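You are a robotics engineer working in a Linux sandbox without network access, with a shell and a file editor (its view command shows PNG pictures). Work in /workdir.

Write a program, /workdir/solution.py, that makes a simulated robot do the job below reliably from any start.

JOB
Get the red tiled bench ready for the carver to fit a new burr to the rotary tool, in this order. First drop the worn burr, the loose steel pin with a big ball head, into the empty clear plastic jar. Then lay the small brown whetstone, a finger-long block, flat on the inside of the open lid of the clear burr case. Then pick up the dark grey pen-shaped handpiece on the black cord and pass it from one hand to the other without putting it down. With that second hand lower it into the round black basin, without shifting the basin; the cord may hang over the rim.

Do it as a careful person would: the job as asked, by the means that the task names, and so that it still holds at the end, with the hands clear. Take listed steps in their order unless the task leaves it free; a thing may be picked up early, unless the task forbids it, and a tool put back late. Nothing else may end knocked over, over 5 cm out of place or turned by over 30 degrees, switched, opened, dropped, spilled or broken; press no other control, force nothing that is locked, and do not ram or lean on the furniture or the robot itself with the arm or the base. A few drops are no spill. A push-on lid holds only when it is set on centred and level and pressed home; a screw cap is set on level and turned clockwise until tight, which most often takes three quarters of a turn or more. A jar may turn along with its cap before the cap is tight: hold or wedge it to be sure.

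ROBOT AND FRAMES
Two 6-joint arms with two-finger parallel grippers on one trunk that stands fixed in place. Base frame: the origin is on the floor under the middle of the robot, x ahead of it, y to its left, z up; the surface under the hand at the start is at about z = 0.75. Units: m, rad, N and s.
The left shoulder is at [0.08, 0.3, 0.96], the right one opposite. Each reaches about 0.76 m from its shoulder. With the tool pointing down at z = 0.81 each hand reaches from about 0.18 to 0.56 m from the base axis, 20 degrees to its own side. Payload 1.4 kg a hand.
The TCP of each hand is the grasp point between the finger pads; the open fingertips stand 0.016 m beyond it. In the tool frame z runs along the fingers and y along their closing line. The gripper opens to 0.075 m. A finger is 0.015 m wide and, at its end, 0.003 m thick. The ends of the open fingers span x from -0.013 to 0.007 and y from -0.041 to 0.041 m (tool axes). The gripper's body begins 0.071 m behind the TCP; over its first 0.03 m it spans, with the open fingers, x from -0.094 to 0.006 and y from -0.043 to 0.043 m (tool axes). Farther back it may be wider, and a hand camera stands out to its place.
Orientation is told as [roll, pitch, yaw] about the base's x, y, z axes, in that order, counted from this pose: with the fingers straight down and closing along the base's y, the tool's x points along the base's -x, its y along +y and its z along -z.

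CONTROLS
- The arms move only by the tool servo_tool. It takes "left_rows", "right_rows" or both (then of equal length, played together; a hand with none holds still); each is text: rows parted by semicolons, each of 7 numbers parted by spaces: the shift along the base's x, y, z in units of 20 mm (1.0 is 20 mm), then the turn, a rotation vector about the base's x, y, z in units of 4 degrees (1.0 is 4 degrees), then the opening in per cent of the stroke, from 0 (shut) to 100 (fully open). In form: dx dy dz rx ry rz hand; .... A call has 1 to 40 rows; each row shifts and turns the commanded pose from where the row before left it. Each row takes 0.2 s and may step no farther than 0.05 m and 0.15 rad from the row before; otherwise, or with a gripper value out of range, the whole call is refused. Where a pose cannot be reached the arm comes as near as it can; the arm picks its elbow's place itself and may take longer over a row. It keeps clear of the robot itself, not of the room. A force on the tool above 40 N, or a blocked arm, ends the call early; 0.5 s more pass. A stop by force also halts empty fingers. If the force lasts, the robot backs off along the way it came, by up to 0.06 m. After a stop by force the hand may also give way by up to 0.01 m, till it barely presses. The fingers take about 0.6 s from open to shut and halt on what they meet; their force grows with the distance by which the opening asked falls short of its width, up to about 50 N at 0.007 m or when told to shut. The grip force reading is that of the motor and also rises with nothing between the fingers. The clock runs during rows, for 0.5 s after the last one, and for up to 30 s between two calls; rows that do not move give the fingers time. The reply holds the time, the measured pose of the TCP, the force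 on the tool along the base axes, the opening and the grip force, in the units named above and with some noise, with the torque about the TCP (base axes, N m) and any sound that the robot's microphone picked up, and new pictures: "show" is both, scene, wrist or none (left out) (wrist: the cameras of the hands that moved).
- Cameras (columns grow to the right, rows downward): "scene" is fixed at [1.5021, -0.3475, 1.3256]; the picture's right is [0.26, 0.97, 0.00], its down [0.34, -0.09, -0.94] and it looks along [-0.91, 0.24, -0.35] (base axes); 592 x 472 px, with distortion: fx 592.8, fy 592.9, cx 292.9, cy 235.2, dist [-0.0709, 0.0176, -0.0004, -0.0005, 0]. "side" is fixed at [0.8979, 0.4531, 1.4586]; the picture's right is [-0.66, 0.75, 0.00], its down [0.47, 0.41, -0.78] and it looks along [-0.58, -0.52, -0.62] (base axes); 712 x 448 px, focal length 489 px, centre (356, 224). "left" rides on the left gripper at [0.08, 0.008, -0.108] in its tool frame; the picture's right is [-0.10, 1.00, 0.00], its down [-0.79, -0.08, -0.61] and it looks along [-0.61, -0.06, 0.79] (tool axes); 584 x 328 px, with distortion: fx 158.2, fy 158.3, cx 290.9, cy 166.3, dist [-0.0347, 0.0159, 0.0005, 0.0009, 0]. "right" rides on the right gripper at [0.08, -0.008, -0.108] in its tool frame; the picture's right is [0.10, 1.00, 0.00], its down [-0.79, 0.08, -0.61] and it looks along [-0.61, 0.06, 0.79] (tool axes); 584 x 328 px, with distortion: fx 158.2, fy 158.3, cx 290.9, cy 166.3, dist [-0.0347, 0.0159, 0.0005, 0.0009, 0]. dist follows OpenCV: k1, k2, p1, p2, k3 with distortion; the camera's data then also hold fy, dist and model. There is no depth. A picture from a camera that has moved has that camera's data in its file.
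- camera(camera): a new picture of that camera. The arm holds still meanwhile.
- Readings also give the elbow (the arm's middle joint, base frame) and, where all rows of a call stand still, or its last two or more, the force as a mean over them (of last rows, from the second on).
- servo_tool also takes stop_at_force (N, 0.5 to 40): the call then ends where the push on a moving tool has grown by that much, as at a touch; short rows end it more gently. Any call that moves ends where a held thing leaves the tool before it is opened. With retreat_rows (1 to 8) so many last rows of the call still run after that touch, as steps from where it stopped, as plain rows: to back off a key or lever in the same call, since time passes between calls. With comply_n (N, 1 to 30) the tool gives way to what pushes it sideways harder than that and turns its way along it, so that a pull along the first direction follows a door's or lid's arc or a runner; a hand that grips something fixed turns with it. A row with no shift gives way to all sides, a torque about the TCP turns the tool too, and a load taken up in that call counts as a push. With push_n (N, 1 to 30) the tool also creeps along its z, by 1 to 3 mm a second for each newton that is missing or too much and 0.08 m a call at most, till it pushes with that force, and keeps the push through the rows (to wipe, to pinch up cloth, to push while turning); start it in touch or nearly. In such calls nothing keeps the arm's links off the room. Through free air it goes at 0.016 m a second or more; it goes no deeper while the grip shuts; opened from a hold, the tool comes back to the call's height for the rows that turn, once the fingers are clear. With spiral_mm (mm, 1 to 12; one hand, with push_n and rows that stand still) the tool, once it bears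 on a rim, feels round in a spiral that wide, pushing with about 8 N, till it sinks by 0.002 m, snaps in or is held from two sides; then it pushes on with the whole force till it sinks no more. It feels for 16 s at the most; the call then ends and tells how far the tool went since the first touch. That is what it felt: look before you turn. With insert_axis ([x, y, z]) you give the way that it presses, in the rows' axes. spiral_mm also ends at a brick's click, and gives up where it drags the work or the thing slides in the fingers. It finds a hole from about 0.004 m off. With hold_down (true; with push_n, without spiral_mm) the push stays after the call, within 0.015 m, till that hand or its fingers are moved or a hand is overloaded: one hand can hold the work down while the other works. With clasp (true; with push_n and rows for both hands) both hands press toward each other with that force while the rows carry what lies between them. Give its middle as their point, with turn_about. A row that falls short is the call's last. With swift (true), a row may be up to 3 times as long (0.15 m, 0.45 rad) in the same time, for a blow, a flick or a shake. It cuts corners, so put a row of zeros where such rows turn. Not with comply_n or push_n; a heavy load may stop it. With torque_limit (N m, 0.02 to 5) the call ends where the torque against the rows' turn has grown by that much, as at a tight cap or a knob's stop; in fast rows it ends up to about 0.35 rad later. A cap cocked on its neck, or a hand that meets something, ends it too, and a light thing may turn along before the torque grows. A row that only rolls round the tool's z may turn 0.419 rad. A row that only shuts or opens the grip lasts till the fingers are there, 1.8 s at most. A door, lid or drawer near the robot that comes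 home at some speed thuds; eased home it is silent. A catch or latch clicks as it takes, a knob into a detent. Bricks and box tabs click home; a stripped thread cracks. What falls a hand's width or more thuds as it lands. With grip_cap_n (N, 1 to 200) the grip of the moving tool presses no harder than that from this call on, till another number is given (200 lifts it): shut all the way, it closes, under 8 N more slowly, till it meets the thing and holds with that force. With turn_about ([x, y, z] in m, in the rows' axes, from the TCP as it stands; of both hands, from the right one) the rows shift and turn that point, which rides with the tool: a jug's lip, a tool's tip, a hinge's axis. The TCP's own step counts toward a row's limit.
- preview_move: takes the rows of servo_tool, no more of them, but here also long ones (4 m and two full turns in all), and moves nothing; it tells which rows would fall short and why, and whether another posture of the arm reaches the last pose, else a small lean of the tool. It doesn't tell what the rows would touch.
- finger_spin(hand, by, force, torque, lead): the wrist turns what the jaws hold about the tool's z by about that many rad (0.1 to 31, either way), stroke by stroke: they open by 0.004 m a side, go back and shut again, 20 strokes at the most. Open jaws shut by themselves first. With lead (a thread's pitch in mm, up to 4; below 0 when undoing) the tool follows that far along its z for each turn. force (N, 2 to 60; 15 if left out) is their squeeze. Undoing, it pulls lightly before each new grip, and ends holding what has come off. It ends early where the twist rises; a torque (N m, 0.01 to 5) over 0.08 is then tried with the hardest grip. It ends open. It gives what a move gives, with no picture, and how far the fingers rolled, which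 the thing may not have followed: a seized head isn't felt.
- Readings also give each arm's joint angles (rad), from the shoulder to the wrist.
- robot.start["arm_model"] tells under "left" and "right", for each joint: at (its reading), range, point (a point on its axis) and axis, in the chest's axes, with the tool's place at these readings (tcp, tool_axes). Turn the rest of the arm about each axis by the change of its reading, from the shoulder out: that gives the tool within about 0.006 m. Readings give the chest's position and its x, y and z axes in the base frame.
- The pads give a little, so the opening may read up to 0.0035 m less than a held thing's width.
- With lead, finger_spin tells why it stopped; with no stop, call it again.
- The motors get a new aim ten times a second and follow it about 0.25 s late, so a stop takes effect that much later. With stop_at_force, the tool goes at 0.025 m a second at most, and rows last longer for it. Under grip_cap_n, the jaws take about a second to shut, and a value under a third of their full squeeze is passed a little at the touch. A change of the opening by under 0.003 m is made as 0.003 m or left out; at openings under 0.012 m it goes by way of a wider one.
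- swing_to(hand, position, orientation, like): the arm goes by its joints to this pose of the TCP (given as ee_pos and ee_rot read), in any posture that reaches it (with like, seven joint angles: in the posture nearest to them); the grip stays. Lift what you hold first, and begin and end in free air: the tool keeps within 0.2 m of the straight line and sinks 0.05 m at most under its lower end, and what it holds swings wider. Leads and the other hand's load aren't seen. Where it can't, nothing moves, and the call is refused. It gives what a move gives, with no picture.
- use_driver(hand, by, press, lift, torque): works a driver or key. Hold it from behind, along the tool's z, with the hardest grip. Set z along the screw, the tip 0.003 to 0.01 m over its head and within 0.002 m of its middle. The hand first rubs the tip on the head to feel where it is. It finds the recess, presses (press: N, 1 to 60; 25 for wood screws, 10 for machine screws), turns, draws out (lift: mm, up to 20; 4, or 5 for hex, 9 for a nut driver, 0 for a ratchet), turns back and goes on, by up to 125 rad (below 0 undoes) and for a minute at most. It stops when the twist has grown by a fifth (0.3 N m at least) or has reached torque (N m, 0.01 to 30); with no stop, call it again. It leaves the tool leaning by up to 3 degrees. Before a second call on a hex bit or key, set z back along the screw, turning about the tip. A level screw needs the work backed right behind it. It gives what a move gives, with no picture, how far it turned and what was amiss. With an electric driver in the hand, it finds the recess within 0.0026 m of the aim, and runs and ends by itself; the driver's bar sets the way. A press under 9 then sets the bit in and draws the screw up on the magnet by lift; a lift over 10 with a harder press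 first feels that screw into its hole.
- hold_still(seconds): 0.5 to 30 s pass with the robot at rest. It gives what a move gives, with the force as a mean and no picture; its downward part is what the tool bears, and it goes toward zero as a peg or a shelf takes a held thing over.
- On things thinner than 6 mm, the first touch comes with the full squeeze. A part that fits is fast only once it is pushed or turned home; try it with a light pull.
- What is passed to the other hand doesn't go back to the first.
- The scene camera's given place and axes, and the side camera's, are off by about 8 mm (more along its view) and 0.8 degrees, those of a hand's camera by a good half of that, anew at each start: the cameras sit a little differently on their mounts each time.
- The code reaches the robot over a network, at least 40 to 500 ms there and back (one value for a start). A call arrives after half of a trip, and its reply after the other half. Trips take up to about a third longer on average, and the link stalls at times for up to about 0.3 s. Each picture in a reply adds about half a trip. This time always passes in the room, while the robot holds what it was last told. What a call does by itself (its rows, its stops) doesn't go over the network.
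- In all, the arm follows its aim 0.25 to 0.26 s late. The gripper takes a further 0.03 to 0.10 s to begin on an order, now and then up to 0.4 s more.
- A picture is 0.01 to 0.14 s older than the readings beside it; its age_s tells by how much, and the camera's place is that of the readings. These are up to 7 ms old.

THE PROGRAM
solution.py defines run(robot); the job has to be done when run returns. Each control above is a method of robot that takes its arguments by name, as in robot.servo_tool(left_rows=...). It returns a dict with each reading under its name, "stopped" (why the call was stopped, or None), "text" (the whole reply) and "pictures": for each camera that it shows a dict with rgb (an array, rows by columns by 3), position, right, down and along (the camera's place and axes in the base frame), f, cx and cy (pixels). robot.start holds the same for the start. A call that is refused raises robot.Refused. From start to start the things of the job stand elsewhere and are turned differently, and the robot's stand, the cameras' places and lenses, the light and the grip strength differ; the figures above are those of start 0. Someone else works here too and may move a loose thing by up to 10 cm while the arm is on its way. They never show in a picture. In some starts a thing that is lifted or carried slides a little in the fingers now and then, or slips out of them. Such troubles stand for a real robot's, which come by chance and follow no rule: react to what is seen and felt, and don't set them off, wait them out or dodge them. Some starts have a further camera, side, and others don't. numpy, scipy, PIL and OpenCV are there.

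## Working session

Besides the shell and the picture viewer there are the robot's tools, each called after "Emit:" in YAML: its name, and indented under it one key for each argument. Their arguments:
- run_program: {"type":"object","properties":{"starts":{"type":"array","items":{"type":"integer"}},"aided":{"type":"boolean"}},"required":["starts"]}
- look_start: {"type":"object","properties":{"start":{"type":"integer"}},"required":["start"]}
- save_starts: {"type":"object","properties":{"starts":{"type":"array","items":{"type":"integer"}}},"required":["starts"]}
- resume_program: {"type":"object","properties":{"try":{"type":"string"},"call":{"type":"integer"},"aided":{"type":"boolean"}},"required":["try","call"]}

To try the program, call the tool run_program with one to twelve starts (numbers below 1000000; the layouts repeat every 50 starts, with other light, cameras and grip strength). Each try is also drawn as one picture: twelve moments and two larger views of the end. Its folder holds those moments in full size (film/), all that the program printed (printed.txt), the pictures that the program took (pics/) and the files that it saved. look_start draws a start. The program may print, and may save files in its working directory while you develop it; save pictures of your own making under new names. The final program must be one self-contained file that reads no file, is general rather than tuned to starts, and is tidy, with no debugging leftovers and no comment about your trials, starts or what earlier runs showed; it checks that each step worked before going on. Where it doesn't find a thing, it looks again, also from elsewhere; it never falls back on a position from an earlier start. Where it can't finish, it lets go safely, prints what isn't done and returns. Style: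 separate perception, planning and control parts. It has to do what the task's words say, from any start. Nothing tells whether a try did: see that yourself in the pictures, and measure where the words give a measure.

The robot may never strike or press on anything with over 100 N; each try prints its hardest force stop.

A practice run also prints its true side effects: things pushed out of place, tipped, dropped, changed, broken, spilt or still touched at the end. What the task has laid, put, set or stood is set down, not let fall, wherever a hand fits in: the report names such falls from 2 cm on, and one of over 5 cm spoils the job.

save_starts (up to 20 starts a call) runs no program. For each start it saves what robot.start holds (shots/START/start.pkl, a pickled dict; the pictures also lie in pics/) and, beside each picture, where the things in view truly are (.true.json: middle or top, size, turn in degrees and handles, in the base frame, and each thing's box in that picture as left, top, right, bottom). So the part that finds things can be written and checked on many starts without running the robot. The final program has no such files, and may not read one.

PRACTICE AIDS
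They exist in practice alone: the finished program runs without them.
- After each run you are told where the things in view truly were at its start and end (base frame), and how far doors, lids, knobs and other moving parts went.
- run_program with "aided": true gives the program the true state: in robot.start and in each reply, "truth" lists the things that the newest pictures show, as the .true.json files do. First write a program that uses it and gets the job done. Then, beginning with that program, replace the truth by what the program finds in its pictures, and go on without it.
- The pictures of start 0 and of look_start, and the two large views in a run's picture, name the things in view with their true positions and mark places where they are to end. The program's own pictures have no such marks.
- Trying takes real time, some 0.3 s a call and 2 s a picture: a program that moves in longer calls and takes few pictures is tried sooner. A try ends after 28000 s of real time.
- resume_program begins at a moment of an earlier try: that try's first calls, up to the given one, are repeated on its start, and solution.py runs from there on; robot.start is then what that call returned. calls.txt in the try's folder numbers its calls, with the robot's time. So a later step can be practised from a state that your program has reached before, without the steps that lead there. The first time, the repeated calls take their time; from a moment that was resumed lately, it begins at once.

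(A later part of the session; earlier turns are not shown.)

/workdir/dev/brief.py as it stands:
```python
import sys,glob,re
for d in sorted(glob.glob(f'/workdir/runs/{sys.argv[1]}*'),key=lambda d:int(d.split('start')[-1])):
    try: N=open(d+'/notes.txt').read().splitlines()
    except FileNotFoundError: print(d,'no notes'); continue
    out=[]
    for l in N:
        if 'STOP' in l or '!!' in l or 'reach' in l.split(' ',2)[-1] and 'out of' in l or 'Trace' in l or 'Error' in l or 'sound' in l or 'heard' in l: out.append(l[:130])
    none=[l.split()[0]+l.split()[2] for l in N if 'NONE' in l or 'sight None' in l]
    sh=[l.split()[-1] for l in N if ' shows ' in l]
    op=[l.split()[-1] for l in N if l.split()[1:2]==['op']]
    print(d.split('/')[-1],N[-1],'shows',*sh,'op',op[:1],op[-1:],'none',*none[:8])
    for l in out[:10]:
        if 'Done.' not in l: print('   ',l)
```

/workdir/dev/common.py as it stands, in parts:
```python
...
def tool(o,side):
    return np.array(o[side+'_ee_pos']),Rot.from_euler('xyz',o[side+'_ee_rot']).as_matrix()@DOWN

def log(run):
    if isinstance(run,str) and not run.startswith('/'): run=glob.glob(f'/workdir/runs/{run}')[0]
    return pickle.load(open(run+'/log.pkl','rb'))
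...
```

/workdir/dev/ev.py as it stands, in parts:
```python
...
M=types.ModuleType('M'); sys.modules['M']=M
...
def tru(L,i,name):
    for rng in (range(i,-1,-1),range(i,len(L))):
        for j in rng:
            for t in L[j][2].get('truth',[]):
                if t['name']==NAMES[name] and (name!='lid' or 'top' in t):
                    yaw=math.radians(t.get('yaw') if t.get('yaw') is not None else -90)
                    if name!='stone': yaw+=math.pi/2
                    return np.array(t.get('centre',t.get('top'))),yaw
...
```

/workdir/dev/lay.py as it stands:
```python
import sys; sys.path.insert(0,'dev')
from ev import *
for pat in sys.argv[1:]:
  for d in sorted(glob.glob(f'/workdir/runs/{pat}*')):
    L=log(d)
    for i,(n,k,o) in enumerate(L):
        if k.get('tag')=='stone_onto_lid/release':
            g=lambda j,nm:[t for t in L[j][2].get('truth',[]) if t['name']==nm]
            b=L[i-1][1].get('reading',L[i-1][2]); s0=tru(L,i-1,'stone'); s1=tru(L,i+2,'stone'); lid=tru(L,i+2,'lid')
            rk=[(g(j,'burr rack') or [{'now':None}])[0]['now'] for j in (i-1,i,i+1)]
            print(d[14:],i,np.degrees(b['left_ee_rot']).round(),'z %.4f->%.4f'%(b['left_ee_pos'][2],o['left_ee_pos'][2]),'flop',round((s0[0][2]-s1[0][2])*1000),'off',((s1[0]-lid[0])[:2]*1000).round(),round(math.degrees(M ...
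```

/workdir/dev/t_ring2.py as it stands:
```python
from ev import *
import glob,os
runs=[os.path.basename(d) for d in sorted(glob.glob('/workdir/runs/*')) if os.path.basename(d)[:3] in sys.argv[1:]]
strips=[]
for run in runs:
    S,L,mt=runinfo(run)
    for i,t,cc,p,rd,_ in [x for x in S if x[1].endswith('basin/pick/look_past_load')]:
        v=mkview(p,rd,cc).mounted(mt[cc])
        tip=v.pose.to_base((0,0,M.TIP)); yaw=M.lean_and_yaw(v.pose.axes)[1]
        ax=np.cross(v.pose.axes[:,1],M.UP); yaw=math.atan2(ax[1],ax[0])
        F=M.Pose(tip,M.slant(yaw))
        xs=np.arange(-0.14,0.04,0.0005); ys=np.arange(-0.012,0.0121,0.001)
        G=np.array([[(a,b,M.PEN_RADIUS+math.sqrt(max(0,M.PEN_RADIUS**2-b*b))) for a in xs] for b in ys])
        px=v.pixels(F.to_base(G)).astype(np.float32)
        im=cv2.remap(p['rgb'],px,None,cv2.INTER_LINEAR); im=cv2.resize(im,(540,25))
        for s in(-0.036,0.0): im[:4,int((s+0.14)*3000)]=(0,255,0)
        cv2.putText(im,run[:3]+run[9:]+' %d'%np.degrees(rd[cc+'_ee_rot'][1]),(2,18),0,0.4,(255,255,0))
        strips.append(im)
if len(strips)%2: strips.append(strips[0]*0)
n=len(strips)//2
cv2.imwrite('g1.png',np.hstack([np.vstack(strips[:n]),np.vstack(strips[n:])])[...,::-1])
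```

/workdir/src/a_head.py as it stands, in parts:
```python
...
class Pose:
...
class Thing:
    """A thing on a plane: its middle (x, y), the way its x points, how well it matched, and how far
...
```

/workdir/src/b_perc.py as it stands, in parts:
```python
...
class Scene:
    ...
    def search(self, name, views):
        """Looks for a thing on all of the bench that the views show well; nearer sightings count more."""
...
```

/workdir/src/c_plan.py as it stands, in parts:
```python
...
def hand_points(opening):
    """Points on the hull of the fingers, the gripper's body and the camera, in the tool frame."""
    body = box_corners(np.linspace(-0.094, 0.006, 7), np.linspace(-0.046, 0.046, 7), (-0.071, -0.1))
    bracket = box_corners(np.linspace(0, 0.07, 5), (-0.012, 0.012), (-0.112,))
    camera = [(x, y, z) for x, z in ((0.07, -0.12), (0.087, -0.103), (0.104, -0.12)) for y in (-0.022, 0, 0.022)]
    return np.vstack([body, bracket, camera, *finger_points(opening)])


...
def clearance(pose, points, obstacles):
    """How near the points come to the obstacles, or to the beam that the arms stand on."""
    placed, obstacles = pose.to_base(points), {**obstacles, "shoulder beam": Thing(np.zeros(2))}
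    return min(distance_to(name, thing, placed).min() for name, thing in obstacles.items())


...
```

Emit:
run_program:
  starts: [0,2,3,6,10,26,32,57]
  aided: true

```text
start 0: the program ran to its end; ended at 247 s after 156 calls; force stops 0; side effects: none; picture: runs/016_start0/film.png
truly, at the start (base frame, m): round burr middle [0.406, -0.17, 0.753], turned -90.0 degrees; plastic jar top [0.5, -0.35, 0.753], turned -90.0 degrees; small whetstone middle [0.322, 0.265, 0.757], turned 94.0 degrees; burr case lid top [0.513, 0.23, 0.754], turned -90.0 degrees; rotary handpiece middle [0.54, -0.21, 0.763], turned -90.0 degrees; black rubber basin top [0.52, 0.02, 0.754], turned -90.0 degrees; glue bottle middle [0.45, 0.45, 0.799], turned -90.0 degrees; burr case lid middle [0.513, 0.23, 0.753], turned to 180.0 degrees (shut 0.0, open 180.0); marking scriber middle [0.38, 0.533, 0.759], turned -90.0 degrees; flame burr middle [0.59, 0.256, 0.77], turned -90.0 degrees; cone burr middle [0.593, 0.262, 0.772], turned -90.0 degrees; drum burr middle [0.59, 0.25, 0.77], turned -90.0 degrees; burr rack middle [0.58, 0.23, 0.762], turned to 38.7 degrees (shut 0.0, open 75.0); ball burr middle [0.589, 0.244, 0.769], turned -90.0 degrees; needle burr middle [0.593, 0.239, 0.772], turned -90.0 degrees; cone burr middle [0.59, 0.233, 0.77], turned -90.0 degrees
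truly, at the end (base frame, m): round burr middle [0.496, -0.34, 0.757], turned -73.0 degrees; plastic jar top [0.499, -0.35, 0.753], turned -90.0 degrees; small whetstone middle [0.509, 0.229, 0.761], turned 92.0 degrees; burr case lid top [0.513, 0.23, 0.754], turned -90.0 degrees; rotary handpiece middle [0.522, 0.024, 0.785], turned 12.0 degrees; black rubber basin top [0.52, 0.02, 0.754], turned -90.0 degrees; plastic jar middle [0.499, -0.35, 0.797], turned -90.0 degrees; glue bottle middle [0.45, 0.45, 0.799], turned -90.0 degrees; burr case lid middle [0.512, 0.23, 0.753], turned to 180.0 degrees (shut 0.0, open 180.0); needle burr middle [0.591, 0.268, 0.771], turned -90.0 degrees; ball burr middle [0.591, 0.273, 0.771], turned -90.0 degrees; drum burr middle [0.593, 0.279, 0.772], turned -90.0 degrees; flame burr middle [0.59, 0.256, 0.77], turned -90.0 degrees; burr rack middle [0.579, 0.23, 0.762], turned to 38.6 degrees (shut 0.0, open 75.0); cone burr middle [0.593, 0.262, 0.772], turned -90.0 degrees; drum burr middle [0.589, 0.25, 0.77], turned -90.0 degrees
truly, parts that move: burr case lid turns from 0 (shut) to 180 (open) degrees: 180 at the start, 180 to 180 on the way, 180 at the end; burr rack turns from 0 (shut) to 75 (open) degrees: 38.7 at the start, 38.6 to 38.7 on the way, 38.6 at the end; collet ring turns from 0 (shut) to 60 (open) degrees: 0 at the start, 0 to 0 on the way, -0 at the end; power switch turns from -14 (shut) to 14 (open) degrees: -14 at the start, -14 to -14 on the way, -14 at the end; burr case lid turns from 0 (shut) to 180 (open) degrees: 180 at the start, 180 to 180 on the way, 180 at the end
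Done.

start 2: the program ran to its end; ended at 276 s after 150 calls; force stops 0; side effects: none; picture: runs/016_start2/film.png
truly, at the start (base frame, m): round burr middle [0.356, -0.17, 0.753], turned -90.0 degrees; plastic jar top [0.45, -0.35, 0.753], turned -90.0 degrees; small whetstone middle [0.306, 0.179, 0.757], turned 47.0 degrees; burr case lid top [0.463, 0.23, 0.754], turned -90.0 degrees; rotary handpiece middle [0.49, -0.21, 0.763], turned -90.0 degrees; black rubber basin top [0.47, 0.02, 0.754], turned -90.0 degrees; plastic jar middle [0.45, -0.35, 0.797], turned -90.0 degrees; burr case lid middle [0.463, 0.23, 0.753], turned to 180.0 degrees (shut 0.0, open 180.0); collet ring middle [0.491, -0.21, 0.763], turned to 0.0 degrees (shut 0.0, open 60.0); glue bottle middle [0.4, 0.45, 0.799], turned -90.0 degrees; ball burr middle [0.541, 0.274, 0.771], turned -90.0 degrees; drum burr middle [0.543, 0.279, 0.772], turned -90.0 degrees; cone burr middle [0.543, 0.262, 0.772], turned -90.0 degrees; flame burr middle [0.54, 0.256, 0.77], turned -90.0 degrees; drum burr middle [0.54, 0.25, 0.77], turned -90.0 degrees; needle burr middle [0.543, 0.239, 0.772], turned -90.0 degrees
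truly, at the end (base frame, m): plastic jar top [0.45, -0.35, 0.753], turned -90.0 degrees; small whetstone middle [0.461, 0.23, 0.761], turned -88.0 degrees; burr case lid top [0.463, 0.23, 0.754], turned -90.0 degrees; rotary handpiece middle [0.478, 0.02, 0.786], turned 20.0 degrees; black rubber basin top [0.47, 0.02, 0.754], turned -90.0 degrees; plastic jar middle [0.45, -0.35, 0.797], turned -90.0 degrees; glue bottle middle [0.4, 0.45, 0.799], turned -90.0 degrees; burr case lid middle [0.463, 0.23, 0.753], turned to 180.0 degrees (shut 0.0, open 180.0); needle burr middle [0.541, 0.268, 0.771], turned -90.0 degrees; ball burr middle [0.541, 0.273, 0.771], turned -90.0 degrees; drum burr middle [0.543, 0.279, 0.772], turned -90.0 degrees; flame burr middle [0.54, 0.256, 0.77], turned -90.0 degrees; cone burr middle [0.543, 0.262, 0.772], turned -90.0 degrees; drum burr middle [0.54, 0.25, 0.77], turned -90.0 degrees; ball burr middle [0.539, 0.244, 0.769], turned -90.0 degrees; burr rack middle [0.53, 0.23, 0.762], turned to 38.6 degrees (shut 0.0, open 75.0)
truly, parts that move: burr case lid turns from 0 (shut) to 180 (open) degrees: 180 at the start, 180 to 180 on the way, 180 at the end; collet ring turns from 0 (shut) to 60 (open) degrees: 0 at the start, 0 to 0 on the way, -0 at the end; burr rack turns from 0 (shut) to 75 (open) degrees: 38.7 at the start, 38.6 to 38.7 on the way, 38.6 at the end; burr case lid turns from 0 (shut) to 180 (open) degrees: 180 at the start, 180 to 180 on the way, 180 at the end; power switch turns from -14 (shut) to 14 (open) degrees: -14 at the start, -14 to -14 on the way, -14 at the end; direction switch slides from 0 (shut) to 16 (open) mm: 0 at the start, 0 to 0 on the way, 0 at the end
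Done.

start 3: the program ran to its end; ended at 280 s after 169 calls; force stops 0; side effects: none; picture: runs/016_start3/film.png
truly, at the start (base frame, m): round burr middle [0.456, -0.12, 0.753], turned -90.0 degrees; plastic jar top [0.55, -0.3, 0.753], turned -90.0 degrees; small whetstone middle [0.409, 0.322, 0.757], turned -6.0 degrees; burr case lid top [0.563, 0.28, 0.754], turned -90.0 degrees; rotary handpiece middle [0.59, -0.16, 0.763], turned -90.0 degrees; black rubber basin top [0.57, 0.07, 0.754], turned -90.0 degrees; plastic jar middle [0.55, -0.3, 0.797], turned -90.0 degrees; collet ring middle [0.591, -0.16, 0.763], turned to 0.0 degrees (shut 0.0, open 60.0); handpiece rest middle [0.71, -0.4, 0.765], turned -90.0 degrees; handpiece cord middle [0.746, -0.237, 0.757]; black rubber basin middle [0.57, 0.07, 0.786], turned -90.0 degrees
truly, at the end (base frame, m): round burr middle [0.545, -0.302, 0.757], turned -89.0 degrees; plastic jar top [0.55, -0.3, 0.753], turned -90.0 degrees; small whetstone middle [0.56, 0.285, 0.761], turned -89.0 degrees; burr case lid top [0.563, 0.28, 0.754], turned -90.0 degrees; rotary handpiece middle [0.572, 0.063, 0.784], turned 32.0 degrees; black rubber basin top [0.57, 0.07, 0.754], turned -90.0 degrees; plastic jar middle [0.55, -0.3, 0.797], turned -90.0 degrees; burr case lid middle [0.563, 0.28, 0.753], turned to 180.0 degrees (shut 0.0, open 180.0); glue bottle middle [0.5, 0.5, 0.799], turned -90.0 degrees; burr rack middle [0.63, 0.28, 0.762], turned to 38.6 degrees (shut 0.0, open 75.0); needle burr middle [0.641, 0.318, 0.771], turned -90.0 degrees; needle burr middle [0.643, 0.289, 0.772], turned -90.0 degrees; flame burr middle [0.64, 0.306, 0.77], turned -90.0 degrees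; ball burr middle [0.639, 0.294, 0.769], turned -90.0 degrees; flame burr middle [0.64, 0.277, 0.77], turned -90.0 degrees; cone burr middle [0.64, 0.283, 0.77], turned -90.0 degrees
truly, parts that move: collet ring turns from 0 (shut) to 60 (open) degrees: 0 at the start, 0 to 0 on the way, 0 at the end; power switch turns from -14 (shut) to 14 (open) degrees: -14 at the start, -14 to -14 on the way, -14 at the end; burr case lid turns from 0 (shut) to 180 (open) degrees: 180 at the start, 180 to 180 on the way, 180 at the end; burr rack turns from 0 (shut) to 75 (open) degrees: 38.7 at the start, 38.6 to 38.7 on the way, 38.6 at the end; direction switch slides from 0 (shut) to 16 (open) mm: 0 at the start, 0 to 0 on the way, 0 at the end; burr case lid turns from 0 (shut) to 180 (open) degrees: 180 at the start, 180 to 180 on the way, 180 at the end
Done.

start 6: the program ran to its end; ended at 262 s after 170 calls; force stops 0; side effects: none; picture: runs/016_start6/film.png
truly, at the start (base frame, m): round burr middle [0.356, -0.17, 0.753], turned -90.0 degrees; plastic jar top [0.45, -0.35, 0.753], turned -90.0 degrees; small whetstone middle [0.334, 0.334, 0.757], turned 14.0 degrees; burr case lid top [0.463, 0.23, 0.754], turned -90.0 degrees; rotary handpiece middle [0.49, -0.21, 0.763], turned -90.0 degrees; black rubber basin top [0.47, 0.02, 0.754], turned -90.0 degrees; plastic jar middle [0.45, -0.35, 0.797], turned -90.0 degrees; black rubber basin middle [0.47, 0.02, 0.786], turned -90.0 degrees; burr case lid middle [0.463, 0.23, 0.753], turned to 180.0 degrees (shut 0.0, open 180.0); needle burr middle [0.543, 0.181, 0.772], turned -90.0 degrees; burr rack middle [0.53, 0.23, 0.762], turned to 38.7 degrees (shut 0.0, open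 75.0); burr case middle [0.54, 0.23, 0.756], turned -90.0 degrees; collet ring middle [0.491, -0.21, 0.763], turned to 0.0 degrees (shut 0.0, open 60.0); glue bottle middle [0.4, 0.45, 0.799], turned -90.0 degrees; handpiece rest middle [0.61, -0.45, 0.765], turned -90.0 degrees
truly, at the end (base frame, m): round burr middle [0.444, -0.35, 0.757], turned -82.0 degrees; plastic jar top [0.45, -0.35, 0.753], turned -90.0 degrees; small whetstone middle [0.455, 0.234, 0.761], turned -85.0 degrees; burr case lid top [0.461, 0.23, 0.754], turned -90.0 degrees; rotary handpiece middle [0.451, 0.007, 0.784], turned 29.0 degrees; black rubber basin top [0.451, 0.014, 0.754], turned -96.0 degrees; plastic jar middle [0.45, -0.35, 0.797], turned -90.0 degrees; glue bottle middle [0.4, 0.45, 0.799], turned -90.0 degrees; burr case lid middle [0.461, 0.23, 0.753], turned to 180.0 degrees (shut 0.0, open 180.0); needle burr middle [0.539, 0.268, 0.771], turned -89.0 degrees; ball burr middle [0.539, 0.274, 0.771], turned -90.0 degrees; drum burr middle [0.541, 0.28, 0.772], turned -89.0 degrees; flame burr middle [0.538, 0.256, 0.77], turned -89.0 degrees; cone burr middle [0.541, 0.262, 0.772], turned -89.0 degrees; drum burr middle [0.537, 0.251, 0.77], turned -89.0 degrees; ball burr middle [0.537, 0.245, 0.769], turned -89.0 degrees
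truly, parts that move: burr case lid turns from 0 (shut) to 180 (open) degrees: 180 at the start, 180 to 180 on the way, 180 at the end; burr rack turns from 0 (shut) to 75 (open) degrees: 38.7 at the start, 38.3 to 38.7 on the way, 38.3 at the end; collet ring turns from 0 (shut) to 60 (open) degrees: 0 at the start, 0 to 0 on the way, 0 at the end; direction switch slides from 0 (shut) to 16 (open) mm: 0 at the start, 0 to 0 on the way, 0 at the end; burr case lid turns from 0 (shut) to 180 (open) degrees: 180 at the start, 180 to 180 on the way, 180 at the end; burr case lid turns from 0 (shut) to 180 (open) degrees: 180 at the start, 180 to 180 on the way, 180 at the end; power switch turns from -14 (shut) to 14 (open) degrees: -14 at the start, -14 to -14 on the way, -14 at the end
Done.

start 10: the program ran to its end; ended at 243 s after 160 calls; force stops 0; side effects: none; picture: runs/016_start10/film.png
truly, at the start (base frame, m): round burr middle [0.356, -0.07, 0.753], turned -90.0 degrees; plastic jar top [0.45, -0.25, 0.753], turned -90.0 degrees; small whetstone middle [0.294, 0.294, 0.757], turned 130.0 degrees; burr case lid top [0.463, 0.33, 0.754], turned -90.0 degrees; rotary handpiece middle [0.49, -0.11, 0.763], turned -90.0 degrees; black rubber basin top [0.47, 0.12, 0.754], turned -90.0 degrees; plastic jar middle [0.45, -0.25, 0.797], turned -90.0 degrees; collet ring middle [0.491, -0.11, 0.763], turned to 0.0 degrees (shut 0.0, open 60.0); handpiece rest middle [0.61, -0.35, 0.765], turned -90.0 degrees; handpiece cord middle [0.646, -0.187, 0.757]; black rubber basin middle [0.47, 0.12, 0.786], turned -90.0 degrees; large whetstone middle [0.63, -0.58, 0.764], turned -10.0 degrees; power switch middle [0.787, -0.316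, 0.842], turned to -14.0 degrees (shut -14.0, open 14.0); direction switch middle [0.786, -0.368, 0.845], slid to 0.0 (shut 0.0, open 0.016); pale stick offcut middle [0.736, -0.108, 0.756], turned -68.0 degrees; burr case lid middle [0.463, 0.33, 0.753], turned to 180.0 degrees (shut 0.0, open 180.0)
truly, at the end (base frame, m): round burr middle [0.445, -0.252, 0.757], turned -93.0 degrees; plastic jar top [0.45, -0.25, 0.753], turned -90.0 degrees; small whetstone middle [0.459, 0.331, 0.761], turned 91.0 degrees; burr case lid top [0.461, 0.33, 0.754], turned -90.0 degrees; rotary handpiece middle [0.471, 0.125, 0.784], turned 10.0 degrees; black rubber basin top [0.47, 0.12, 0.754], turned -90.0 degrees; plastic jar middle [0.45, -0.25, 0.797], turned -90.0 degrees; burr case lid middle [0.461, 0.33, 0.753], turned to 180.0 degrees (shut 0.0, open 180.0); burr rack middle [0.528, 0.33, 0.762], turned to 38.6 degrees (shut 0.0, open 75.0); drum burr middle [0.537, 0.293, 0.769], turned -89.0 degrees; ball burr middle [0.537, 0.316, 0.769], turned -89.0 degrees; needle burr middle [0.542, 0.281, 0.772], turned -90.0 degrees; flame burr middle [0.542, 0.298, 0.772], turned -90.0 degrees; flame burr middle [0.538, 0.327, 0.77], turned -90.0 degrees; ball burr middle [0.54, 0.287, 0.771], turned -90.0 degrees; cone burr middle [0.538, 0.333, 0.77], turned -90.0 degrees
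truly, parts that move: collet ring turns from 0 (shut) to 60 (open) degrees: 0 at the start, 0 to 0 on the way, 0 at the end; power switch turns from -14 (shut) to 14 (open) degrees: -14 at the start, -14 to -14 on the way, -14 at the end; direction switch slides from 0 (shut) to 16 (open) mm: 0 at the start, 0 to 0 on the way, 0 at the end; burr case lid turns from 0 (shut) to 180 (open) degrees: 180 at the start, 180 to 180 on the way, 180 at the end; speed dial turns from 0 (shut) to 270 (open) degrees: 0 at the start, 0 to 0 on the way, 0 at the end; burr rack turns from 0 (shut) to 75 (open) degrees: 38.7 at the start, 38.6 to 38.7 on the way, 38.6 at the end; burr case lid turns from 0 (shut) to 180 (open) degrees: 180 at the start, 180 to 180 on the way, 180 at the end; burr case lid turns from 0 (shut) to 180 (open) degrees: 180 at the start, 180 to 180 on the way, 180 at the end
Done.

start 26: the program ran to its end; ended at 234 s after 151 calls; force stops 0; side effects: none; picture: runs/016_start26/film.png
truly, at the start (base frame, m): round burr middle [0.406, -0.12, 0.753], turned -90.0 degrees; plastic jar top [0.5, -0.3, 0.753], turned -90.0 degrees; small whetstone middle [0.402, 0.392, 0.757], turned -170.0 degrees; burr case lid top [0.513, 0.28, 0.754], turned -90.0 degrees; rotary handpiece middle [0.54, -0.16, 0.763], turned -90.0 degrees; black rubber basin top [0.52, 0.07, 0.754], turned -90.0 degrees; plastic jar middle [0.5, -0.3, 0.797], turned -90.0 degrees; burr case lid middle [0.513, 0.28, 0.753], turned to 180.0 degrees (shut 0.0, open 180.0); burr rack middle [0.58, 0.28, 0.762], turned to 38.7 degrees (shut 0.0, open 75.0); flame burr middle [0.59, 0.306, 0.77], turned -90.0 degrees; needle burr middle [0.593, 0.289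, 0.772], turned -90.0 degrees; ball burr middle [0.589, 0.294, 0.769], turned -90.0 degrees; drum burr middle [0.59, 0.3, 0.77], turned -90.0 degrees; flame burr middle [0.59, 0.277, 0.77], turned -90.0 degrees; cone burr middle [0.593, 0.312, 0.772], turned -90.0 degrees; ball burr middle [0.589, 0.265, 0.769], turned -90.0 degrees
truly, at the end (base frame, m): round burr middle [0.494, -0.299, 0.757], turned -104.0 degrees; plastic jar top [0.5, -0.3, 0.753], turned -90.0 degrees; small whetstone middle [0.511, 0.276, 0.761], turned 94.0 degrees; burr case lid top [0.513, 0.28, 0.754], turned -90.0 degrees; rotary handpiece middle [0.529, 0.059, 0.786], turned 24.0 degrees; black rubber basin top [0.52, 0.07, 0.754], turned -90.0 degrees; plastic jar middle [0.5, -0.3, 0.797], turned -90.0 degrees; burr case lid middle [0.513, 0.28, 0.753], turned to 180.0 degrees (shut 0.0, open 180.0); glue bottle middle [0.45, 0.5, 0.799], turned -90.0 degrees; burr rack middle [0.58, 0.28, 0.762], turned to 38.6 degrees (shut 0.0, open 75.0); needle burr middle [0.591, 0.318, 0.771], turned -90.0 degrees; flame burr middle [0.59, 0.306, 0.77], turned -90.0 degrees; needle burr middle [0.593, 0.289, 0.772], turned -90.0 degrees; ball burr middle [0.589, 0.294, 0.769], turned -90.0 degrees; drum burr middle [0.59, 0.3, 0.77], turned -90.0 degrees; cone burr middle [0.59, 0.283, 0.77], turned -90.0 degrees
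truly, parts that move: burr case lid turns from 0 (shut) to 180 (open) degrees: 180 at the start, 180 to 180 on the way, 180 at the end; burr rack turns from 0 (shut) to 75 (open) degrees: 38.7 at the start, 38.6 to 38.7 on the way, 38.6 at the end; collet ring turns from 0 (shut) to 60 (open) degrees: 0 at the start, 0 to 0 on the way, -0 at the end; burr case lid turns from 0 (shut) to 180 (open) degrees: 180 at the start, 180 to 180 on the way, 180 at the end; power switch turns from -14 (shut) to 14 (open) degrees: -14 at the start, -14 to -14 on the way, -14 at the end; direction switch slides from 0 (shut) to 16 (open) mm: 0 at the start, 0 to 0 on the way, 0 at the end
Done.

start 32: the program ran to its end; ended at 248 s after 162 calls; force stops 0; side effects: none; picture: runs/016_start32/film.png
truly, at the start (base frame, m): round burr middle [0.456, -0.12, 0.753], turned -90.0 degrees; plastic jar top [0.55, -0.3, 0.753], turned -90.0 degrees; small whetstone middle [0.411, 0.153, 0.757], turned -59.0 degrees; burr case lid top [0.563, 0.28, 0.754], turned -90.0 degrees; rotary handpiece middle [0.59, -0.16, 0.763], turned -90.0 degrees; black rubber basin top [0.57, 0.07, 0.754], turned -90.0 degrees; plastic jar middle [0.55, -0.3, 0.797], turned -90.0 degrees; burr case lid middle [0.563, 0.28, 0.753], turned to 180.0 degrees (shut 0.0, open 180.0); glue bottle middle [0.5, 0.5, 0.799], turned -90.0 degrees; burr rack middle [0.63, 0.28, 0.762], turned to 38.7 degrees (shut 0.0, open 75.0); collet ring middle [0.591, -0.16, 0.763], turned to 0.0 degrees (shut 0.0, open 60.0); drum burr middle [0.643, 0.271, 0.772], turned -90.0 degrees; drum burr middle [0.639, 0.242, 0.769], turned -90.0 degrees; burr case middle [0.64, 0.28, 0.756],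 turned -90.0 degrees; ball burr middle [0.642, 0.237, 0.771], turned -90.0 degrees; black rubber basin middle [0.57, 0.07, 0.786], turned -90.0 degrees
truly, at the end (base frame, m): round burr middle [0.544, -0.3, 0.757], turned -86.0 degrees; plastic jar top [0.55, -0.3, 0.753], turned -90.0 degrees; small whetstone middle [0.564, 0.274, 0.761], turned -89.0 degrees; burr case lid top [0.563, 0.28, 0.754], turned -90.0 degrees; rotary handpiece middle [0.571, 0.07, 0.785], turned 0.0 degrees; black rubber basin top [0.57, 0.07, 0.754], turned -90.0 degrees; plastic jar middle [0.55, -0.3, 0.797], turned -90.0 degrees; burr case lid middle [0.563, 0.28, 0.753], turned to 180.0 degrees (shut 0.0, open 180.0); glue bottle middle [0.5, 0.5, 0.799], turned -90.0 degrees; burr rack middle [0.63, 0.28, 0.762], turned to 38.0 degrees (shut 0.0, open 75.0); needle burr middle [0.641, 0.318, 0.771], turned -90.0 degrees; needle burr middle [0.643, 0.289, 0.772], turned -90.0 degrees; flame burr middle [0.64, 0.306, 0.77], turned -90.0 degrees; ball burr middle [0.639, 0.295, 0.769], turned -90.0 degrees; flame burr middle [0.64, 0.277, 0.77], turned -90.0 degrees; cone burr middle [0.64, 0.283, 0.77], turned -90.0 degrees
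truly, parts that move: burr case lid turns from 0 (shut) to 180 (open) degrees: 180 at the start, 180 to 180 on the way, 180 at the end; burr rack turns from 0 (shut) to 75 (open) degrees: 38.7 at the start, 38 to 38.7 on the way, 38 at the end; collet ring turns from 0 (shut) to 60 (open) degrees: 0 at the start, 0 to 0 on the way, 0 at the end; power switch turns from -14 (shut) to 14 (open) degrees: -14 at the start, -14 to -14 on the way, -14 at the end; direction switch slides from 0 (shut) to 16 (open) mm: 0 at the start, 0 to 0 on the way, 0 at the end; burr case lid turns from 0 (shut) to 180 (open) degrees: 180 at the start, 180 to 180 on the way, 180 at the end
Done.

start 57: the program ran to its end; ended at 298 s after 168 calls; force stops 0; side effects: none; picture: runs/016_start57/film.png
truly, at the start (base frame, m): round burr middle [0.456, -0.12, 0.753], turned -90.0 degrees; plastic jar top [0.55, -0.3, 0.753], turned -90.0 degrees; small whetstone middle [0.485, 0.372, 0.757], turned 88.0 degrees; burr case lid top [0.563, 0.28, 0.754], turned -90.0 degrees; rotary handpiece middle [0.59, -0.16, 0.763], turned -90.0 degrees; black rubber basin top [0.57, 0.07, 0.754], turned -90.0 degrees; plastic jar middle [0.55, -0.3, 0.797], turned -90.0 degrees; collet ring middle [0.591, -0.16, 0.763], turned to 0.0 degrees (shut 0.0, open 60.0); handpiece rest middle [0.71, -0.4, 0.765], turned -90.0 degrees; handpiece cord middle [0.746, -0.237, 0.757]; black rubber basin middle [0.57, 0.07, 0.786], turned -90.0 degrees
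truly, at the end (base frame, m): round burr middle [0.545, -0.302, 0.757], turned 81.0 degrees; plastic jar top [0.55, -0.3, 0.753], turned -90.0 degrees; small whetstone middle [0.564, 0.275, 0.761], turned -91.0 degrees; burr case lid top [0.562, 0.28, 0.754], turned -90.0 degrees; rotary handpiece middle [0.573, 0.079, 0.785], turned -8.0 degrees; black rubber basin top [0.57, 0.07, 0.754], turned -90.0 degrees; plastic jar middle [0.55, -0.3, 0.797], turned -90.0 degrees; burr case lid middle [0.562, 0.28, 0.753], turned to 180.0 degrees (shut 0.0, open 180.0); glue bottle middle [0.5, 0.5, 0.799], turned -90.0 degrees; burr rack middle [0.629, 0.28, 0.762], turned to 38.5 degrees (shut 0.0, open 75.0); needle burr middle [0.64, 0.318, 0.771], turned -90.0 degrees; needle burr middle [0.643, 0.289, 0.772], turned -90.0 degrees; flame burr middle [0.64, 0.306, 0.77], turned -90.0 degrees; ball burr middle [0.638, 0.295, 0.769], turned -90.0 degrees; flame burr middle [0.639, 0.277, 0.77], turned -90.0 degrees; cone burr middle [0.639, 0.283, 0.77], turned -90.0 degrees
truly, parts that move: collet ring turns from 0 (shut) to 60 (open) degrees: 0 at the start, 0 to 0 on the way, -0 at the end; power switch turns from -14 (shut) to 14 (open) degrees: -14 at the start, -14 to -14 on the way, -14 at the end; direction switch slides from 0 (shut) to 16 (open) mm: 0 at the start, 0 to 0 on the way, 0 at the end; burr case lid turns from 0 (shut) to 180 (open) degrees: 180 at the start, 180 to 180 on the way, 180 at the end; burr rack turns from 0 (shut) to 75 (open) degrees: 38.7 at the start, 38.5 to 38.7 on the way, 38.5 at the end; burr case lid turns from 0 (shut) to 180 (open) degrees: 180 at the start, 180 to 180 on the way, 180 at the end
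Done.
```

```bash
cd /workdir/dev && python brief.py 016; python hh.py 016 | cut -c1-75; python lay.py 016; cat bas.py; python bas.py 016_start6; python t_ring2.py 016
```

```text
016_start0 time 246.8 calls 157 shows 1.0 False:0.39 True:0.97 1.0 op ['0.0282'] ['0.0255'] none
016_start2 time 275.9 calls 151 shows 1.0 False:0.32 True:0.83 0.99 op ['0.0281'] ['0.0255'] none
016_start3 time 279.5 calls 170 shows 1.0 False:0.35 True:0.92 1.0 op ['0.0283'] ['0.0255'] none
016_start6 time 262.4 calls 171 shows 1.0 False:0.34 True:0.99 1.0 op ['0.0281'] ['0.0255'] none
016_start10 time 242.9 calls 161 shows 1.0 False:0.32 True:0.95 1.0 op ['0.0283'] ['0.0256'] none
016_start26 time 233.9 calls 152 shows 1.0 False:0.38 True:0.96 0.99 op ['0.0281'] ['0.0256'] none
016_start32 time 247.7 calls 163 shows 1.0 False:0.33 True:0.99 1.0 op ['0.0281'] ['0.0255'] none
016_start57 time 298.3 calls 169 shows 1.0 False:0.33 True:0.95 1.0 op ['0.0281'] ['0.0252'] none
016_start0 pushed [ 0. -0.  0.] close [ 0. -0.  0.] gap 22 [-36. -31. -22.]
016_start10 pushed [ 0. -0. -0.] close [ 0. -0. -0.] gap 16 [-40. -31. -25.
016_start2 pushed [-0. -0. -0.] close [ 0. -0. -0.] gap 34 [-40. -31. -25.]
016_start26 pushed [ 0. -0.  0.] close [ 0.  0. -1.] gap 28 [-20. -31.  -4.
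016_start3 pushed [-0. -0. -0.] close [ 0. -0.  0.] gap 12 [-28. -31. -13.]
016_start32 pushed [ 0. -0. -0.] close [ 0.  0. -0.] gap 8 [-30. -31. -16.]
016_start57 pushed [-0. -0. -1.] close [-0. -0. -1.] gap 5 [-40. -31. -25.]
016_start6 pushed [0. 0. 0.] close [ 0. -0. -0.] gap 24 [-28. -31. -13.] [ 
016_start0 91 [ -0. -12. -88.] z 0.7704->0.7707 flop 0 off [-4. -1.] 2 [38.7, 38.6, 38.6] F 3.1
016_start10 91 [  0.  -8. -90.] z 0.7701->0.7706 flop 0 off [-2.  1.] 1 [38.7, 38.7, 38.6] F 3.8
016_start2 88 [  1. -12. -91.] z 0.7724->0.7731 flop 0 off [-2.  0.] 2 [38.6, 38.6, 38.6] F 5.1
016_start26 88 [  1. -32. -85.] z 0.7736->0.7730 flop 0 off [-2. -4.] 4 [38.7, 38.6, 38.6] F 2.7
016_start3 97 [  1. -12. -86.] z 0.7728->0.7713 flop 0 off [-3.  5.] 1 [38.7, 38.6, 38.6] F 3.1
016_start32 98 [  0. -32. -89.] z 0.7718->0.7708 flop 2 off [ 1. -6.] 1 [38.7, 38.0, 38.0] F 2.1
016_start57 96 [  0. -12. -96.] z 0.7699->0.7701 flop 0 off [ 2. -5.] -1 [38.6, 38.6, 38.5] F 5.5
016_start6 96 [  2. -12. -84.] z 0.7693->0.7676 flop 1 off [-6.  4.] 5 [38.6, 38.3, 38.3] F 4.4
from ev import *
run=sys.argv[1]; L=log(run)
i0=[i for i,(n,k,o) in enumerate(L) if 'leave_handpiece_to' in k.get('tag','')][-1]
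for i in range(i0,len(L)):
    n,k,o=L[i]
    if n=='camera':
        t={x['name']+('T' if 'top' in x else ''):x for x in o.get('truth',[])}
        b=t.get('black rubber basinT'); h=t.get('rotary handpiece')
        print(i,'  cam',b and (b['top'],b['yaw']),h and (h['centre'],h['yaw'])); continue
    print(i,k['tag'].split('/',1)[-1][-16:],o['left_ee_pos'],np.degrees(o['left_ee_rot']).round(),o['left_wrist_force'],o['left_opening'])
139 andpiece_to/rest [0.4553, -0.1703, 0.8678] [-60.   3.  12.] [-2.0, 1.8, -1.5] 0.0255
140 home_in/approach [0.4657, 0.0242, 0.8906] [  2. -42.  -2.] [2.9, -2.3, -3.4] 0.0255
141   cam ([0.47, 0.02, 0.754], -90.0) ([0.471, 0.014, 0.915], 58.0)
142 piece_into_basin [0.4597, 0.0246, 0.8648] [  0. -46.  -0.] [2.9, -2.3, -3.8] 0.0255
143 piece_into_basin [0.4618, 0.0219, 0.827] [ -1. -46.   0.] [0.7, -0.3, -0.5] 0.0255
144 piece_into_basin [0.4594, 0.0227, 0.8084] [ -0. -46.   1.] [-0.9, 2.2, -0.6] 0.0255
145 piece_into_basin [0.4605, 0.023, 0.7901] [ -0. -46.   1.] [0.3, 0.3, -0.2] 0.0255
146 feel_down [0.4601, 0.0232, 0.7741] [  0. -45.  -0.] [-0.6, -0.2, -1.2] 0.0255
147 feel_down [0.4598, 0.0228, 0.772] [  0. -45.  -0.] [-0.4, 0.6, 0.0] 0.0255
148 feel_down [0.4602, 0.0231, 0.7703] [  0. -45.  -0.] [-1.0, 1.3, 0.3] 0.0255
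149 feel_down [0.4599, 0.0222, 0.7701] [  0. -45.  -0.] [-0.6, 1.2, 3.0] 0.0255
150 feel_down [0.4614, 0.0219, 0.768] [  0. -46.  -0.] [-1.8, 2.4, 2.4] 0.0255
151 feel_down [0.4623, 0.0219, 0.7669] [  0. -46.  -1.] [-1.9, 0.6, 3.7] 0.0255
152 feel_down [0.4622, 0.0215, 0.7661] [ -0. -47.  -0.] [-1.8, 1.8, 3.5] 0.0255
153 feel_down [0.4629, 0.0212, 0.7651] [ -0. -47.   0.] [-0.3, 1.2, 3.3] 0.0255
154 feel_down [0.4633, 0.0213, 0.7641] [ -1. -47.   0.] [1.5, 1.0, 3.5] 0.0252
155 feel_down [0.4642, 0.0215, 0.7616] [ -1. -48.   1.] [0.1, -0.2, 4.2] 0.0252
156 feel_down [0.4653, 0.0212, 0.7601] [ -1. -48.   1.] [-0.4, 2.4, 3.6] 0.0252
157 feel_down [0.4662, 0.0212, 0.7579] [ -1. -48.   1.] [-2.0, 2.5, 4.4] 0.0252
158 feel_down [0.4672, 0.0211, 0.7557] [ -1. -49.   1.] [-1.4, 1.4, 4.7] 0.0252
159 feel_down [0.4678, 0.0214, 0.7544] [ -1. -49.   1.] [-1.2, 2.2, 4.8] 0.0252
160 feel_down [0.468, 0.0212, 0.7541] [ -1. -49.   2.] [-1.6, 3.1, 6.2] 0.0252
161 feel_down [0.4682, 0.021, 0.7533] [ -1. -49.   1.] [-3.9, 3.9, 8.2] 0.0252
162 feel_down [0.4687, 0.0209, 0.7531] [ -1. -49.   1.] [-5.5, 4.3, 8.8] 0.0252
163 feel_down [0.4692, 0.021, 0.7529] [ -0. -50.   1.] [-6.4, 3.8, 11.5] 0.0252
164 feel_down [0.4694, 0.0209, 0.7528] [ -0. -50.   1.] [-4.8, 3.8, 9.5] 0.0252
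165 release [0.4742, 0.0134, 0.7529] [ -4. -51.   3.] [-2.8, 3.4, 6.0] 0.0484
166 piece_into_basin [0.3972, 0.0175, 0.7908] [ -1. -47.   1.] [1.9, -2.3, -1.6] 0.0484
167 piece_into_basin [0.3971, 0.0186, 0.7913] [ -1. -47.   1.] [0.8, -1.6, -1.2] 0.0749
168 confirm [0.4385, 0.0199, 0.9446] [-5. -8.  0.] [1.4, -2.0, 3.6] 0.0749
169   cam ([0.451, 0.014, 0.754], -96.0) ([0.451, 0.007, 0.784], 29.0)
170 rest [0.3305, 0.2964, 0.9471] [-0. -0.  0.] [2.3, -0.8, 0.7] 0.0749
```

View /workdir/dev/g1.png

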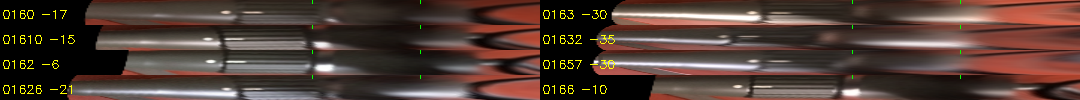

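```bash
cd /workdir/dev && cat > low.py <<'EOF'
from ev import *
import glob,os,re
exec(open('/workdir/src/c_plan.py').read(),M.__dict__)
for d in sorted(glob.glob('/workdir/runs/*')):
    run=os.path.basename(d)
    if run[:3] not in sys.argv[1:]: continue
    L=log(run); idx=[i for i,(n,k,o) in enumerate(L) if k.get('tag')=='handpiece_into_basin/feel_down']
    if not idx: continue
    N=open(d+'/notes.txt').read().splitlines()
    rise=[re.search(r'rise=(-?\d+)',l).group(1) for l in N if 'track basin home_in' in l][-1]
    ax=[l.split('axis')[1] for l in N if 'sight at' in l][-1]
    o=L[idx[-1]][2]; b0=tru(L,0,'basin')[0]; b1=tru(L,len(L)-1,'basin')[0]
    cl=M.clearance(M.Pose(*tool(o,'left')),M.hand_points(0.048),{'basin':M.Thing(b0[:2])})
    print(run[:3],run[9:],np.degrees(L[idx[0]][2]['left_ee_rot']).round().astype(int)[:2],ax,'rise',rise,'clr',round(cl*1000),'moved',round(np.linalg.norm(b1-b0)*1000),' '.join(f"{L[i][2]['left_ee_pos'][2]*1000-750:.0f}:{L[i][2]['left_wrist_force'][2]:.0f}" for i in idx))
EOF
python low.py 015 016
```

```text
015 15 [  0 -36]  [ 1. 13.] rise -2 clr 23 moved 0 44:-0 41:0 38:-0 36:0 33:0 32:2 32:3 32:2
015 20 [  0 -39]  [ 0. 15.] rise 9 clr 10 moved 1 54:-1 51:-1 49:-0 44:-1 44:0 42:2 42:1 40:2 39:2 38:3 37:4 36:4 35:6 35:5 34:7 33:9 32:9 32:10 32:8
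015 22 [  0 -43]  [-2. 19.] rise 0 clr 6 moved 0 47:-0 44:0 42:0 39:1 37:1 36:1 35:1 33:3 31:4 30:4 29:3 27:5 26:6 26:7 25:9 24:10 25:8
015 26 [  0 -39]  [-0. 16.] rise 6 clr 20 moved 0 49:-0 46:0 45:2 41:0 38:0 37:2 37:2 37:2
015 30 [  0 -33]  [-0. 10.] rise 6 clr 24 moved 0 53:0 50:-0 46:-1 42:-0 40:-0 38:0 35:1 35:2 35:2 35:2
015 32 [  0 -35]  [ 1. 12.] rise -2 clr 23 moved 0 44:-2 42:1 39:-0 36:-0 33:1 33:1 32:2 33:1
015 35 [  0 -37]  [ 0. 14.] rise 6 clr 23 moved 0 49:-1 47:-0 43:-0 40:-0 38:1 38:3 38:2 38:1
015 7 [  0 -37]  [ 0. 14.] rise 1 clr 18 moved 0 46:1 44:-1 41:-1 38:0 35:0 34:-0 33:2 33:3 33:2
016 0 [  0 -33]  [ 0. 10.] rise 3 clr 24 moved 0 44:-1 40:-0 36:-1 32:-2 32:0 32:1 32:3 32:1
016 10 [  0 -34]  [ 0. 11.] rise -1 clr 20 moved 0 42:0 40:-0 37:-1 34:0 30:-0 30:3 30:4 30:2
016 2 [ -1 -38]  [-1. 15.] rise 5 clr 22 moved 0 49:1 46:-2 43:-0 39:1 38:-1 38:2 38:3 38:2
016 26 [ -1 -43]  [-0. 20.] rise 6 clr 18 moved 0 50:0 47:-0 44:1 43:2 43:3 43:-0
016 3 [  0 -32]  [0. 9.] rise 5 clr 25 moved 0 49:-0 48:-1 44:-0 41:-0 39:0 36:1 33:1 33:1 33:2 33:1
016 32 [  0 -38]  [-0. 15.] rise -2 clr 17 moved 0 42:0 39:-0 35:-1 33:-0 32:1 32:1 32:1
016 57 [  0 -32]  [0. 9.] rise -1 clr 19 moved 0 43:0 40:-1 38:1 34:-1 32:2 31:1 31:2 30:3 30:3
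016 6 [  0 -45]  [ 1. 22.] rise -15 clr 1 moved 20 24:-1 22:0 20:0 20:3 18:2 17:4 16:4 15:3 14:4 12:4 10:4 8:4 6:5 4:5 4:6 3:8 3:9 3:12 3:10
```

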